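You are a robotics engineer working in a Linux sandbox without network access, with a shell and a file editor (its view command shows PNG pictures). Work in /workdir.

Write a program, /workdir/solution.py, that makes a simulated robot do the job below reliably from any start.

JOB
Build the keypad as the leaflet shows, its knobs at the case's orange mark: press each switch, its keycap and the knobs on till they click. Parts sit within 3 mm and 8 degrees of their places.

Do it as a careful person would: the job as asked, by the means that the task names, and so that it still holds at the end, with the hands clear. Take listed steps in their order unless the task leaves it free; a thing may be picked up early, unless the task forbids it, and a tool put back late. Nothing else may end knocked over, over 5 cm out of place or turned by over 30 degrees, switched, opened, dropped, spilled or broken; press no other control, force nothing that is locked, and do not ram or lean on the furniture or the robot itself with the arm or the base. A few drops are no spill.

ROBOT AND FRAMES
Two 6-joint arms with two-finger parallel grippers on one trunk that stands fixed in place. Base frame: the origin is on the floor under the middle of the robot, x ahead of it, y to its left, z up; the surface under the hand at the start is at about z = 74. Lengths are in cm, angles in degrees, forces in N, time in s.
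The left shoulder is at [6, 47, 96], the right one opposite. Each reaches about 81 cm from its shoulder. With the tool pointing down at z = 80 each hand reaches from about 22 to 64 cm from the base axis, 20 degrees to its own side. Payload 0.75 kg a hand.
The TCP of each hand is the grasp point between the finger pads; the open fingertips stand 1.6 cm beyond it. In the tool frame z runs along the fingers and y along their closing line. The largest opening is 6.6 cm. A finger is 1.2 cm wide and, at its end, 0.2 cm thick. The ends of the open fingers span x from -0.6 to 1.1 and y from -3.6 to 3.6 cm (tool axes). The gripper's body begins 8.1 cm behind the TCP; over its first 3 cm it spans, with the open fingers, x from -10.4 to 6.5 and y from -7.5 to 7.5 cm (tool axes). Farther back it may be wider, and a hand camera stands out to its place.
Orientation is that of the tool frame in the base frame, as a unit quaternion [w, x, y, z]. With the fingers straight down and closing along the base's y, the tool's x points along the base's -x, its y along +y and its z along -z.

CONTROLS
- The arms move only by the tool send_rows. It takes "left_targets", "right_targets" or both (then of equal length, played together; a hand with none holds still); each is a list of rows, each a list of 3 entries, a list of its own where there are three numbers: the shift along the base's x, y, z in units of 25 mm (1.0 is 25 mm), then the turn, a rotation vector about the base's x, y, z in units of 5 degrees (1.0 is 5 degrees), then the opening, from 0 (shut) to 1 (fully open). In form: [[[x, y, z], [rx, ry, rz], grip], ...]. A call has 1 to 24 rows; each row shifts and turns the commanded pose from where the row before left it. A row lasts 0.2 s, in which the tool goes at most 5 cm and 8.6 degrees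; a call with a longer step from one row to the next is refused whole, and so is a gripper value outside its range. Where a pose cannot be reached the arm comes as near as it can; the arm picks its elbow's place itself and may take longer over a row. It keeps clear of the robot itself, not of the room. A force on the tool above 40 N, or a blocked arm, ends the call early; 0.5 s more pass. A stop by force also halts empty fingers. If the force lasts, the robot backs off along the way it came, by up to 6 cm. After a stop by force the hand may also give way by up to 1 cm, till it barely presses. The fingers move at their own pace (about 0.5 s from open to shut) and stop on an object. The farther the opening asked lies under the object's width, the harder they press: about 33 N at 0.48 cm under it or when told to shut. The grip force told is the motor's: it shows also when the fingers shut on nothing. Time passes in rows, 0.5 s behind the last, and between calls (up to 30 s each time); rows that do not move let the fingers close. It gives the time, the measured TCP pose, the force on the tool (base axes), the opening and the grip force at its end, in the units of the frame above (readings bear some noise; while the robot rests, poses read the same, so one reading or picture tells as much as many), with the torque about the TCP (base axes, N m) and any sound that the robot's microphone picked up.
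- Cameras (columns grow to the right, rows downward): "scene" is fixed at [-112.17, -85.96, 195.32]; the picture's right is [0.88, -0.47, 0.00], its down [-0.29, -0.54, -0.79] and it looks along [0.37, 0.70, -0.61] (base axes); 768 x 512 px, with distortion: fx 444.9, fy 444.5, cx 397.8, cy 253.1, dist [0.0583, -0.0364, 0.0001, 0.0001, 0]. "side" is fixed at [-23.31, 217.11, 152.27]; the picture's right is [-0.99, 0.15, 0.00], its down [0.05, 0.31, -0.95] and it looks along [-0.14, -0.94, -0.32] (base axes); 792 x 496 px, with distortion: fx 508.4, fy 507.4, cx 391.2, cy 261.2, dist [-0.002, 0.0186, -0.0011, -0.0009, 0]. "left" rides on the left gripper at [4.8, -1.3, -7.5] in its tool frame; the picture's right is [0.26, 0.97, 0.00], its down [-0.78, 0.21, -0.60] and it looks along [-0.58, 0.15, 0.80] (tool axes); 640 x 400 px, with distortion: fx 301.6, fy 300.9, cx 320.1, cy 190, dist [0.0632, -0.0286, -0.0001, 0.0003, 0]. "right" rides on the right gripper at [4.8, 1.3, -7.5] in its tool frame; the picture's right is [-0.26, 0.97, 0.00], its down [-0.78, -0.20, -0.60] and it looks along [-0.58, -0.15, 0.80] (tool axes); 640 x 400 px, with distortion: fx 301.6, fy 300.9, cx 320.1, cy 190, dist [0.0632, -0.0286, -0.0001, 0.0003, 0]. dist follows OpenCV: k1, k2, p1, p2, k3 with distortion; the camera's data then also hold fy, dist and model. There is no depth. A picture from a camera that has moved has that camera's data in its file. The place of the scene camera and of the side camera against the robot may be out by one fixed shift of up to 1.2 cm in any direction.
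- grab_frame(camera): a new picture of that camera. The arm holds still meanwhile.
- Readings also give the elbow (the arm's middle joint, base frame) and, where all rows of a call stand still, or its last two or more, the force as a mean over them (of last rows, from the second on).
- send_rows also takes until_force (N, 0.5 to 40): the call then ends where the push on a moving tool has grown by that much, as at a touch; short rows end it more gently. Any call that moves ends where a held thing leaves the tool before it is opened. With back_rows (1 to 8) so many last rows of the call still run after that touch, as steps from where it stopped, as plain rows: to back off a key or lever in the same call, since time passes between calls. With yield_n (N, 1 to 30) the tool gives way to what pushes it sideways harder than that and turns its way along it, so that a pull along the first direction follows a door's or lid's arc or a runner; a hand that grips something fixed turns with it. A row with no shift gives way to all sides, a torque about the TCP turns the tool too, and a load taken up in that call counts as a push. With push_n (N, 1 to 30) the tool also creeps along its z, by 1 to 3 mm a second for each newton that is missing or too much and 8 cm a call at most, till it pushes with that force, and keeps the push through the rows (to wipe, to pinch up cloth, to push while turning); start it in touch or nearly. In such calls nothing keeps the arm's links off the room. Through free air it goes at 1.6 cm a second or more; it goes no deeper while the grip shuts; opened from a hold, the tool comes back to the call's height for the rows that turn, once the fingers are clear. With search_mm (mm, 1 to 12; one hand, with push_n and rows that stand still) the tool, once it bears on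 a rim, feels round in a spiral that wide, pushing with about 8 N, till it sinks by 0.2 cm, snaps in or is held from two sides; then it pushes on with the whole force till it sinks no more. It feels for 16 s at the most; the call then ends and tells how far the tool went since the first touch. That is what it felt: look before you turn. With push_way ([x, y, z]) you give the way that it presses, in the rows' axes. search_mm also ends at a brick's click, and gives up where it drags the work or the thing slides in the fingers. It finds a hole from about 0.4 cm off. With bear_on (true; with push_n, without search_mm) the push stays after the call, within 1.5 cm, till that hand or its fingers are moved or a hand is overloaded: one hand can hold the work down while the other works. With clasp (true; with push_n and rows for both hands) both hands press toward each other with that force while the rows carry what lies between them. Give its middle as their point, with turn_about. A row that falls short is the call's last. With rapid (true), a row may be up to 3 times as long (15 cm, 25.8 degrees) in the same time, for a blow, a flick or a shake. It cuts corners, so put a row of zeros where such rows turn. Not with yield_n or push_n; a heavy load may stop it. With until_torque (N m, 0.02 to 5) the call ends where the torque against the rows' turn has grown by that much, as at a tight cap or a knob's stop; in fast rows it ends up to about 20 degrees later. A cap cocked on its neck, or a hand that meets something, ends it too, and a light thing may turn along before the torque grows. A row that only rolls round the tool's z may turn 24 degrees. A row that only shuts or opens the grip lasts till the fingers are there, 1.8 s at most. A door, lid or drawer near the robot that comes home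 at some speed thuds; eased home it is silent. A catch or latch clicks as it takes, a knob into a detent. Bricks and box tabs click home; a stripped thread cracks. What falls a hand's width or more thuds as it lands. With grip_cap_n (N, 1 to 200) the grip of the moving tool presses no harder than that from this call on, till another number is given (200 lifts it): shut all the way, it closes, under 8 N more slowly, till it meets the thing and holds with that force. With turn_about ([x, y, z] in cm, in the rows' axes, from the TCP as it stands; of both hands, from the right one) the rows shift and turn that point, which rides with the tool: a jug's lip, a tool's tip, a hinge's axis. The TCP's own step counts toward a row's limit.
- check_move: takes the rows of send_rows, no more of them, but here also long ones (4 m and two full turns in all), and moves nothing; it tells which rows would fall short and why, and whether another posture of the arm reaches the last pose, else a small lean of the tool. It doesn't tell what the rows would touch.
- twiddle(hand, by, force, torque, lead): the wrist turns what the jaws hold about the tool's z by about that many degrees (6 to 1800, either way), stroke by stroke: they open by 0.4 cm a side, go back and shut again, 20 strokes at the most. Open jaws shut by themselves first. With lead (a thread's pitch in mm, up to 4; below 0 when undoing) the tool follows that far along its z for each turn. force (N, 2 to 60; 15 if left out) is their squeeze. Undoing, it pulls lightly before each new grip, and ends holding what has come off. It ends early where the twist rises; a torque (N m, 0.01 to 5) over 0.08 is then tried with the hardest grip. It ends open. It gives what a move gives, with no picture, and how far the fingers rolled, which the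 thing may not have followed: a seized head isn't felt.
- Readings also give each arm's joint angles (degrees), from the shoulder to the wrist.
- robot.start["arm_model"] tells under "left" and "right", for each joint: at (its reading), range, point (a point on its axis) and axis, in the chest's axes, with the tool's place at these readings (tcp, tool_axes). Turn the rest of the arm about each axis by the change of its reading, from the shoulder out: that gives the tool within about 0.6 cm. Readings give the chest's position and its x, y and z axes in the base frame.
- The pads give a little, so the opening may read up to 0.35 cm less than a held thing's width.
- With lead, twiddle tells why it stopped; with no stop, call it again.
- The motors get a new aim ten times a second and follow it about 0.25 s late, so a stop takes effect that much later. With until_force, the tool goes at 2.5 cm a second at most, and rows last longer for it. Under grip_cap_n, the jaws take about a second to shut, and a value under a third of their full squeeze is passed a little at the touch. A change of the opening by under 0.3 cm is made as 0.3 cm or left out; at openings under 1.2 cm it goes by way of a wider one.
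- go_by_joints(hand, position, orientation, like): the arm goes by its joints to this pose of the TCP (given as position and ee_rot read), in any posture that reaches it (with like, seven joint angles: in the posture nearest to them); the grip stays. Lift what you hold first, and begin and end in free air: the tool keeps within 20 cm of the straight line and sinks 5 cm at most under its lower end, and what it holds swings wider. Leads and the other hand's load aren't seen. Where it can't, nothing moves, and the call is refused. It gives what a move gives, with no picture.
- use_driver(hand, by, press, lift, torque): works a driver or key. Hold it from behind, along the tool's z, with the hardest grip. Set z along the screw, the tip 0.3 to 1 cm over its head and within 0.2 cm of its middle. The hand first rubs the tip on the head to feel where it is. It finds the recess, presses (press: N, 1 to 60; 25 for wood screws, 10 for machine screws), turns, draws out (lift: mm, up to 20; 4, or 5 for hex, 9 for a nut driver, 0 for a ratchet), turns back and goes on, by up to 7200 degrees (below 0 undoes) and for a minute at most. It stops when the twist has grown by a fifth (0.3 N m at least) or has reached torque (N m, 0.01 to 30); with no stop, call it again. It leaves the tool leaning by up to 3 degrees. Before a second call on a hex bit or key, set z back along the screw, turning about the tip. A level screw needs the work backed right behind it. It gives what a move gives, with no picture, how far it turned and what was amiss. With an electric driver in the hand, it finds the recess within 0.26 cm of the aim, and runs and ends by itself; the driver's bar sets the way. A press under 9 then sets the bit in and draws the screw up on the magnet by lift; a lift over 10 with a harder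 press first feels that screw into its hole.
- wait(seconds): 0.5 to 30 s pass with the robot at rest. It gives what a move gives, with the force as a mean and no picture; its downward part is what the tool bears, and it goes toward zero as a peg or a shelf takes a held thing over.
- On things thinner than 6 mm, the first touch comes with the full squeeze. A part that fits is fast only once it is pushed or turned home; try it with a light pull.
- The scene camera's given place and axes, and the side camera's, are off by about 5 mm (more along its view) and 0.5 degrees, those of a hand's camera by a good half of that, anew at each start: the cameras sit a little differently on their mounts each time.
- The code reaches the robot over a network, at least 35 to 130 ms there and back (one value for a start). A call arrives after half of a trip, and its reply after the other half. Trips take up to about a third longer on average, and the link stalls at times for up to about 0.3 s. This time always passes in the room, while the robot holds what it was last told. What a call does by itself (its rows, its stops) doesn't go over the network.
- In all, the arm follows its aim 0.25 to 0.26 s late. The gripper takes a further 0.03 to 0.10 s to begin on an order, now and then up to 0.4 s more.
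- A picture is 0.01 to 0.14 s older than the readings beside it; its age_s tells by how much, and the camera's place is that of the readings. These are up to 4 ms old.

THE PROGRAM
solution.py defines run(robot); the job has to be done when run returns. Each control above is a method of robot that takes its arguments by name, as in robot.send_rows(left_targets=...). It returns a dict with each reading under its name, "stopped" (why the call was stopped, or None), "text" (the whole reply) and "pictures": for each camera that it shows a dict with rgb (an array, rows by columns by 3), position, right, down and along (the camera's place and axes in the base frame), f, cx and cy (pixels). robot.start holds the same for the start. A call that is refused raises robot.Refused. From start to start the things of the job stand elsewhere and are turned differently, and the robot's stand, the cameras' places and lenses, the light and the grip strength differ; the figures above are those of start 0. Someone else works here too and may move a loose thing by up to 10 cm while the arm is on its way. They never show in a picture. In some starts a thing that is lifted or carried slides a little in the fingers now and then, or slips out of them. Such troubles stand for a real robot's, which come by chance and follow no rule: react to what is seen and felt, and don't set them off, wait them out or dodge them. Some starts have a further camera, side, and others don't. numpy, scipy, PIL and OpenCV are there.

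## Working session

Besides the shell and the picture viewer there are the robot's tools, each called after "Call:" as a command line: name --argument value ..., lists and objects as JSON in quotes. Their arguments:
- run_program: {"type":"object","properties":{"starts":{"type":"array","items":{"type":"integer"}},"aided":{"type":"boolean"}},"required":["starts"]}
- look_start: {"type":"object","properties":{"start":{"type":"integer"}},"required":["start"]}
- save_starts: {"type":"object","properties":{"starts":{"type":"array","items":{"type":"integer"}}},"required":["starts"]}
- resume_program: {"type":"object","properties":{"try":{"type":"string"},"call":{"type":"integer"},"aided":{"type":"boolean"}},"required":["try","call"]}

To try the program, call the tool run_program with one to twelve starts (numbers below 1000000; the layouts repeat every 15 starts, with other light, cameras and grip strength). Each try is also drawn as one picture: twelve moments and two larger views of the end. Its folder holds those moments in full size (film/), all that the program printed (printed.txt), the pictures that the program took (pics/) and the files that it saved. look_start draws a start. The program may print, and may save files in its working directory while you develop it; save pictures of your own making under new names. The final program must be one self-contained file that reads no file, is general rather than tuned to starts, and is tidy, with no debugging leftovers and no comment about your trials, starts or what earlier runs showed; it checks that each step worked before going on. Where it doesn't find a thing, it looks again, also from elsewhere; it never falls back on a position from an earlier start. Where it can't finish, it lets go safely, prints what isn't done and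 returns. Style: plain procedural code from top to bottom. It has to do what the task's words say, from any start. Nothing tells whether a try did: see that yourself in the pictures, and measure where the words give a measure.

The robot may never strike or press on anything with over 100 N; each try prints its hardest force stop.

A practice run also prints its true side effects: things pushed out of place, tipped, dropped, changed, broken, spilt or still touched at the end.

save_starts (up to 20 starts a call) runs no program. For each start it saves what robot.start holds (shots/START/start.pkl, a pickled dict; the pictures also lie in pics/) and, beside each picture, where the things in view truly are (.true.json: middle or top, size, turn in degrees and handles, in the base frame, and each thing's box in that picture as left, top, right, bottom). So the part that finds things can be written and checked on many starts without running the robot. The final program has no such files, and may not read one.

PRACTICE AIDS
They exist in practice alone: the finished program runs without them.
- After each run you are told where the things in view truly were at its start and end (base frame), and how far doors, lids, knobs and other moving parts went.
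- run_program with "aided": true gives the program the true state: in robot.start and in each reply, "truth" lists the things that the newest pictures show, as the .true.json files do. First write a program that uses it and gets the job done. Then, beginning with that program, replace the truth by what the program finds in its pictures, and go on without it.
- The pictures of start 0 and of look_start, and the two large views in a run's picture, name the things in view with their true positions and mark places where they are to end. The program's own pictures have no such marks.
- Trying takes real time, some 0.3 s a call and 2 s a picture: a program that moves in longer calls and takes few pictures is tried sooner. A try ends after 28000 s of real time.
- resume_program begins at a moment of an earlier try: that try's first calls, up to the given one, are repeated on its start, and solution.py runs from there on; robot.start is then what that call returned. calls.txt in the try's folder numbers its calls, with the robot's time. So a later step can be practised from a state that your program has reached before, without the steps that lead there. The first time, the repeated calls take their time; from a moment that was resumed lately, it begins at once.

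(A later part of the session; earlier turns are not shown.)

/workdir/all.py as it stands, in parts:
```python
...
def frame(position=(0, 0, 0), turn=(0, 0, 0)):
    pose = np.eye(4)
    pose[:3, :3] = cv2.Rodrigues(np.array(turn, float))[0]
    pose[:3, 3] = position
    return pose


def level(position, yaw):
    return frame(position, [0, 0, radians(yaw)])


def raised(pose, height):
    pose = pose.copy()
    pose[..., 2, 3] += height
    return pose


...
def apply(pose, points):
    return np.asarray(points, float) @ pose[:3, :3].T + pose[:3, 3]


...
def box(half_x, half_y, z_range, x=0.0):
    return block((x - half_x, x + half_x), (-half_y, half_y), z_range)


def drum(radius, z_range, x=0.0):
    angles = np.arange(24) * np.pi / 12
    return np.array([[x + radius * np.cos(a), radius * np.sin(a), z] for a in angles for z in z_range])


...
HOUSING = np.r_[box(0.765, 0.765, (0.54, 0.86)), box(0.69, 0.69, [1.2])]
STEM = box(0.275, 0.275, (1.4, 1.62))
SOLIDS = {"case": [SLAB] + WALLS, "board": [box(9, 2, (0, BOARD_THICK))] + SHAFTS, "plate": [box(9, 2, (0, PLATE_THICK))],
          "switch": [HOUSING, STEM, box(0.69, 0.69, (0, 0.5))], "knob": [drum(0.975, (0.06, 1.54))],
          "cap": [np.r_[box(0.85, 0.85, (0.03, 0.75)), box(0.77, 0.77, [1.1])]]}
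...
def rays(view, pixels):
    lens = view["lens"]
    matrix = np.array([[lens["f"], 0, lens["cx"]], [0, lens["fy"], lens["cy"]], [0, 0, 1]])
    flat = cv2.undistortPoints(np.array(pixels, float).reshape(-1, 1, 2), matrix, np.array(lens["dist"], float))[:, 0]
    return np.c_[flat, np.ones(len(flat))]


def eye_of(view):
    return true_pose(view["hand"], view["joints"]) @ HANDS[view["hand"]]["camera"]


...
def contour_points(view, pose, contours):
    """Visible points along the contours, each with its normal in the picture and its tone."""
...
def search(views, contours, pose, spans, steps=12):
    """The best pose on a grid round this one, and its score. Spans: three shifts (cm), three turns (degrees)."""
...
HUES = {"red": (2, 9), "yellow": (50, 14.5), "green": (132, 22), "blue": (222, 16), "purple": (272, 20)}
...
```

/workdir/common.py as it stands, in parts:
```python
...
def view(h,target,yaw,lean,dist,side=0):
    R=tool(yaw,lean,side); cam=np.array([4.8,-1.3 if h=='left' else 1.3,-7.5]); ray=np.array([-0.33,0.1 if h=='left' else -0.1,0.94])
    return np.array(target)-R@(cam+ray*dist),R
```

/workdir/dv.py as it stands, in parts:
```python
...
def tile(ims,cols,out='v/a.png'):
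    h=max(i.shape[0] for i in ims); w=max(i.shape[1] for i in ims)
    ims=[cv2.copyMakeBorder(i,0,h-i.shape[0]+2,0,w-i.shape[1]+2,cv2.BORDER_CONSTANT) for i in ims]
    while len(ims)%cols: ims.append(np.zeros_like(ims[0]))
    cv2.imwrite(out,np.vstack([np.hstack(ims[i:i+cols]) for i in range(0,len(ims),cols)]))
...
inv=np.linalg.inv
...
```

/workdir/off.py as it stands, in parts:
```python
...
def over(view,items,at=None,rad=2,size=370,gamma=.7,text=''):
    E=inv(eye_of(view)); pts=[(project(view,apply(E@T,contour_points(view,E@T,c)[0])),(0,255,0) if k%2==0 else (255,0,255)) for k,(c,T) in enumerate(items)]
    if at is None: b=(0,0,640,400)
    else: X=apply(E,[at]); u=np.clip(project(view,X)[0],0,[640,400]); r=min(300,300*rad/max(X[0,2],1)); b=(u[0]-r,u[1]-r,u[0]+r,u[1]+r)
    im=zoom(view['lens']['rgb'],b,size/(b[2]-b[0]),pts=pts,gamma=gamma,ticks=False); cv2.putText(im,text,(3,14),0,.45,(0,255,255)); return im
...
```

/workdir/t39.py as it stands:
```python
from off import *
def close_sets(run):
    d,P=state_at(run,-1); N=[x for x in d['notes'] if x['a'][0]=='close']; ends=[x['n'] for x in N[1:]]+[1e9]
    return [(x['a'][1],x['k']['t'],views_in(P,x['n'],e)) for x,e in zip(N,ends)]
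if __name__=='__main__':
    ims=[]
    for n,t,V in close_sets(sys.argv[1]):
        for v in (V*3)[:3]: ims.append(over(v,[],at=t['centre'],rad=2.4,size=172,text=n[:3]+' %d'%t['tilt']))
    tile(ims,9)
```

View /workdir/v/a.png

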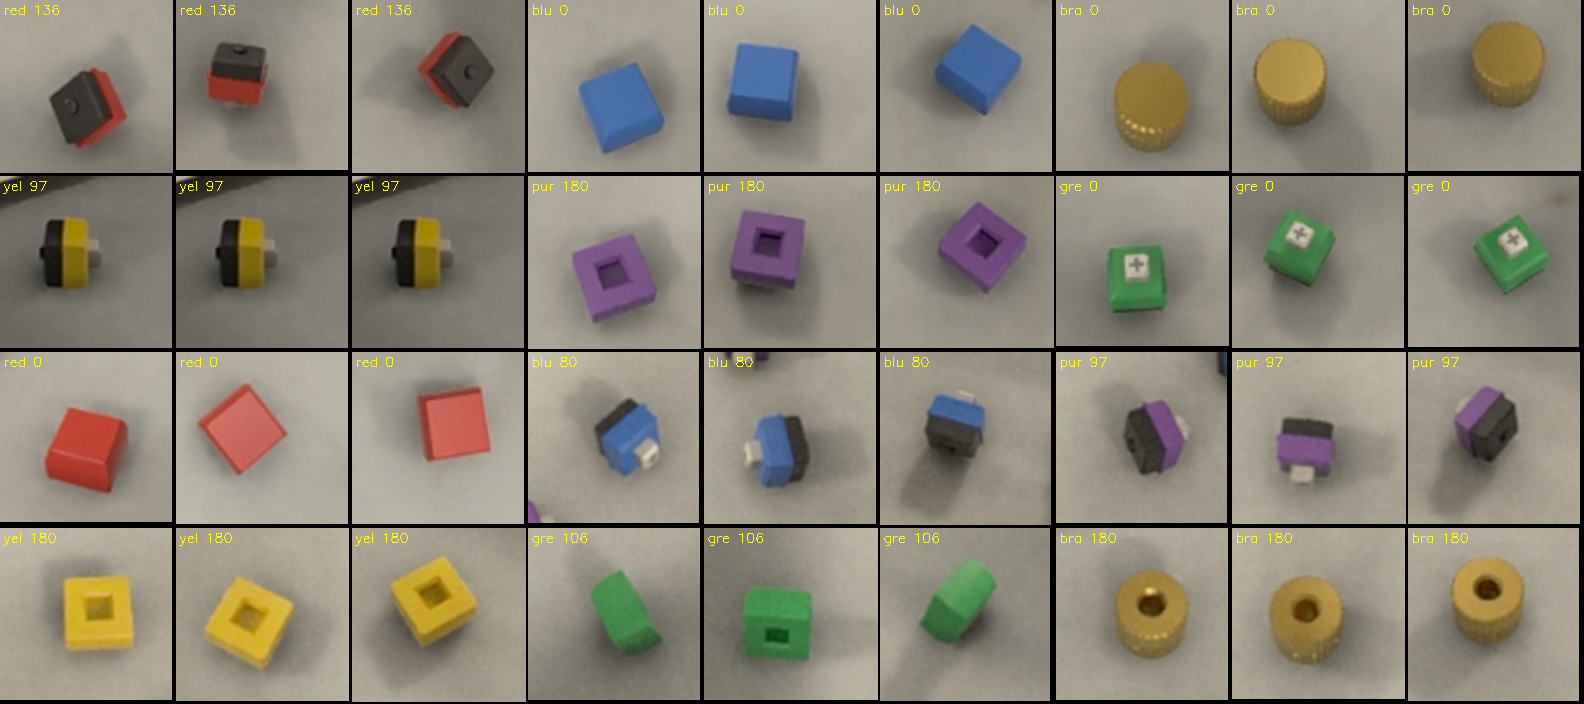

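```bash
cd /workdir && cat ed.py && cat > t40.py <<'E'
from t39 import *
import off
BASE=box(0.69,0.69,(0.03,0.5)); POST=box(.15,.15,[-.2])
RESTS={"switch":(0,20,80,97,136,180),"cap":(0,106,180),"knob":(0,90,180)}
MIDDLES={"switch":.7,"cap":.55,"knob":.8}
SOLIDS['switch']=[HOUSING,STEM,BASE,POST]
FAC={"switch":[(0,1,None,HOUSING,[STEM]),(.4,1,'light',STEM,[]),(-1,0,None,HOUSING,[BASE]),(-1,0,'dark',BASE,[]),(0,.6,'dark',BASE,[HOUSING])],
 "cap":[(-1,1,None,SOLIDS['cap'][0],[]),(-1,-.3,'dark',box(.33,.33,[0]),[])],
 "knob":[(-1,1,'brass',SOLIDS['knob'][0],[]),(-1,-.3,'dark',drum(.35,[0]),[])]}
def resting(thing,place,yaw,tilt):
    pose=level(place,yaw)@frame(turn=[0,radians(tilt),0])@frame([0,0,-MIDDLES[thing['kind']]])
    return raised(pose,place[2]-apply(pose,np.concatenate(SOLIDS[thing['kind']]))[:,2].min())
def seen(thing,pose,view,flat):
    e=apply(inv(pose),eye_of(view)[:3,3])-[0,0,.5]; h=e[2]/norm(e); T=inv(flat)@pose
    return [(t or thing['colour'],apply(T,s),[apply(T,o) for o in os]) for lo,hi,t,s,os in FAC[thing['kind']] if lo<=h<hi]
def blobs(view,colour):
    image=cv2.GaussianBlur(view["image"],(0,0),1); hue,s,v=np.moveaxis(cv2.cvtColor(image,cv2.COLOR_RGB2HSV),2,0); m,w=HUES[colour]
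    mask=(abs((hue-m+180)%360-180)<w)&(s>.27)&(s*v>.13); E=eye_of(view); out=[]
    for o in cv2.findContours(mask.astype(np.uint8),cv2.RETR_EXTERNAL,cv2.CHAIN_APPROX_NONE)[0]:
        M=cv2.moments(cv2.convexHull(o))
        if M['m00']<20: continue
        r=rays(view,np.array([M['m10'],M['m01']])/M['m00'])[0]; r/=norm(r); w=E[:3,:3]@r; d=(E[2,3]-75.2)/max(-w[2],.01)
        out.append((E[:3,3],w,np.sqrt(M['m00']*r[2]**3)*d/300))
    return out
if __name__=='__main__':
  ims=[]
  for n,t,V in close_sets(sys.argv[1]):
    kind='knob' if 'knob' in n else 'cap' if 'cap' in n else 'switch'; th=dict(kind=kind,colour='yellow' if kind=='knob' else n.split()[0])
    c=np.array(t['centre']); L=[min([b for b in blobs(v,th['colour']) if b[2]>.6],key=lambda b:norm(np.cross(c-b[0],b[1]))) for v in V]
    A=[np.eye(3)-np.outer(w,w) for o,w,_ in L]; X=np.linalg.solve(sum(A)+np.diag([0,0,.1]),sum(a@l[0] for a,l in zip(A,L))+[0,0,7.48])
    t0=time.time(); R=[]
    for tilt in RESTS[kind]:
        for yaw in range(0,360 if tilt%180 else 90 if kind!='knob' else 1,15):
            pose=level(X,yaw)@frame(turn=[0,radians(tilt),0])@frame([0,0,-MIDDLES[kind]]); flat=frame(X); tot=0; F=[]
            for v in V:
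                C=seen(th,pose,v,flat); p,s=search([v],C,flat,[.6,.6,0,0,0,7]); k=len(contour_points(v,inv(eye_of(v))@flat,C)[0]); tot+=k*(s-.45); F.append((C,p,s))
            R.append((tot,tilt,yaw,F,np.mean([f[2] for f in F])))
    best=max(R,key=lambda r:r[0])
    print(n[:14],t['tilt'],t['yaw'],X-c,np.array([l[2] for l in L]),'->',best[1:3],[(tl,'%d'%max(r[0] for r in R if r[1]==tl),'%.2f'%max(r[4] for r in R if r[1]==tl)) for tl in RESTS[kind]],'opp %d'%max([r[0] for r in R if r[1]==best[1] and abs((r[2]-best[2]+180)%360-180)>50]+[0]),'%.1fs'%(time.time()-t0))
    for v,f in (list(zip(V,best[3]))*3)[:3]: ims.append(over(v,[f[:2]],at=X,rad=1.7,size=172,text='%d %.2f'%(best[1],f[2])))
  tile(ims,9)
E
python t40.py 038_start14
```

```text
def rep(f,*pairs):
    s=open('/workdir/'+f).read()
    for a,b in zip(pairs[::2],pairs[1::2]):
        assert s.count(a)>=1,(f,a); s=s.replace(a,b)
    open('/workdir/'+f,'w').write(s)
def fn(f,name,new):
    import re
    s=open('/workdir/'+f).read(); a=s.index('def '+name+'('); m=re.search(r'\n\n\n',s[a:]); b=a+m.end() if m else len(s)
    open('/workdir/'+f,'w').write(s[:a]+(new.strip('\n')+('\n\n\n' if m else '\n') if new else '')+s[b:])
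red key switch 136 -141.0 [-0.42 -0.52 -0.28] [1.31 1.14 1.27] -> (136, 315) [(0, '-47', '0.27'), (20, '-29', '0.33'), (80, '-20', '0.38'), (97, '16', '0.52'), (136, '85', '0.76'), (180, '14', '0.51')] opp 0 1.5s
blue keycap 0 -146.0 [-0.55 -0.36 -0.05] [1.87 1.84 1.89] -> (0, 30) [(0, '104', '0.90'), (106, '37', '0.59'), (180, '67', '0.67')] opp 0 0.5s
brass knob[ 15 0 -45.0 [-0.62 -0.38  0.05] [1.93 1.92 1.95] -> (0, 0) [(0, '94', '0.78'), (90, '22', '0.53'), (180, '62', '0.62')] opp 0 0.4s
yellow key swi 97 -114.0 [-0.41 -0.09 -0.  ] [1.26] -> (97, 60) [(0, '-18', '0.27'), (20, '-10', '0.31'), (80, '11', '0.59'), (97, '33', '0.82'), (136, '-9', '0.35'), (180, '-14', '0.27')] opp 0 0.5s
purple keycap 180 -43.0 [-0.5  -0.29  0.18] [1.81 1.79 1.83] -> (180, 45) [(0, '76', '0.78'), (106, '10', '0.50'), (180, '86', '0.74')] opp 0 0.5s
green key swit 0 -48.0 [-0.54 -0.26 -0.01] [1.57 1.57 1.6 ] -> (0, 45) [(0, '113', '0.88'), (20, '66', '0.71'), (80, '-11', '0.41'), (97, '11', '0.50'), (136, '0', '0.45'), (180, '-2', '0.44')] opp 0 1.5s
red keycap 0 -167.0 [-0.44 -0.37  0.11] [1.88 1.79 1.8 ] -> (0, 15) [(0, '96', '0.90'), (106, '40', '0.62'), (180, '62', '0.67')] opp 0 0.4s
blue key switc 80 179.0 [-0.54 -0.34  0.12] [1.42 1.28 1.03] -> (80, 180) [(0, '-33', '0.33'), (20, '-22', '0.36'), (80, '87', '0.75'), (97, '46', '0.62'), (136, '-8', '0.42'), (180, '-24', '0.36')] opp 0 1.4s
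purple key swi 97 -109.0 [-0.45 -0.54  0.2 ] [1.07 1.1  0.91] -> (97, 255) [(0, '-53', '0.25'), (20, '-47', '0.26'), (80, '8', '0.48'), (97, '45', '0.62'), (136, '-14', '0.40'), (180, '-31', '0.34')] opp 0 1.3s
yellow keycap 180 -120.0 [-0.27 -0.26  0.07] [1.95 1.95 1.95] -> (180, 60) [(0, '97', '0.87'), (106, '25', '0.56'), (180, '118', '0.84')] opp 0 0.4s
green keycap 106 179.0 [-0.25 -0.29 -0.01] [1.55 1.84 1.63] -> (106, 90) [(0, '12', '0.50'), (106, '84', '0.79'), (180, '-15', '0.40')] opp 0 0.4s
brass knob[14. 180 144.0 [-0.17 -0.31  0.05] [1.94 1.94 1.95] -> (180, 0) [(0, '85', '0.75'), (90, '16', '0.51'), (180, '112', '0.76')] opp 0 0.3s
```

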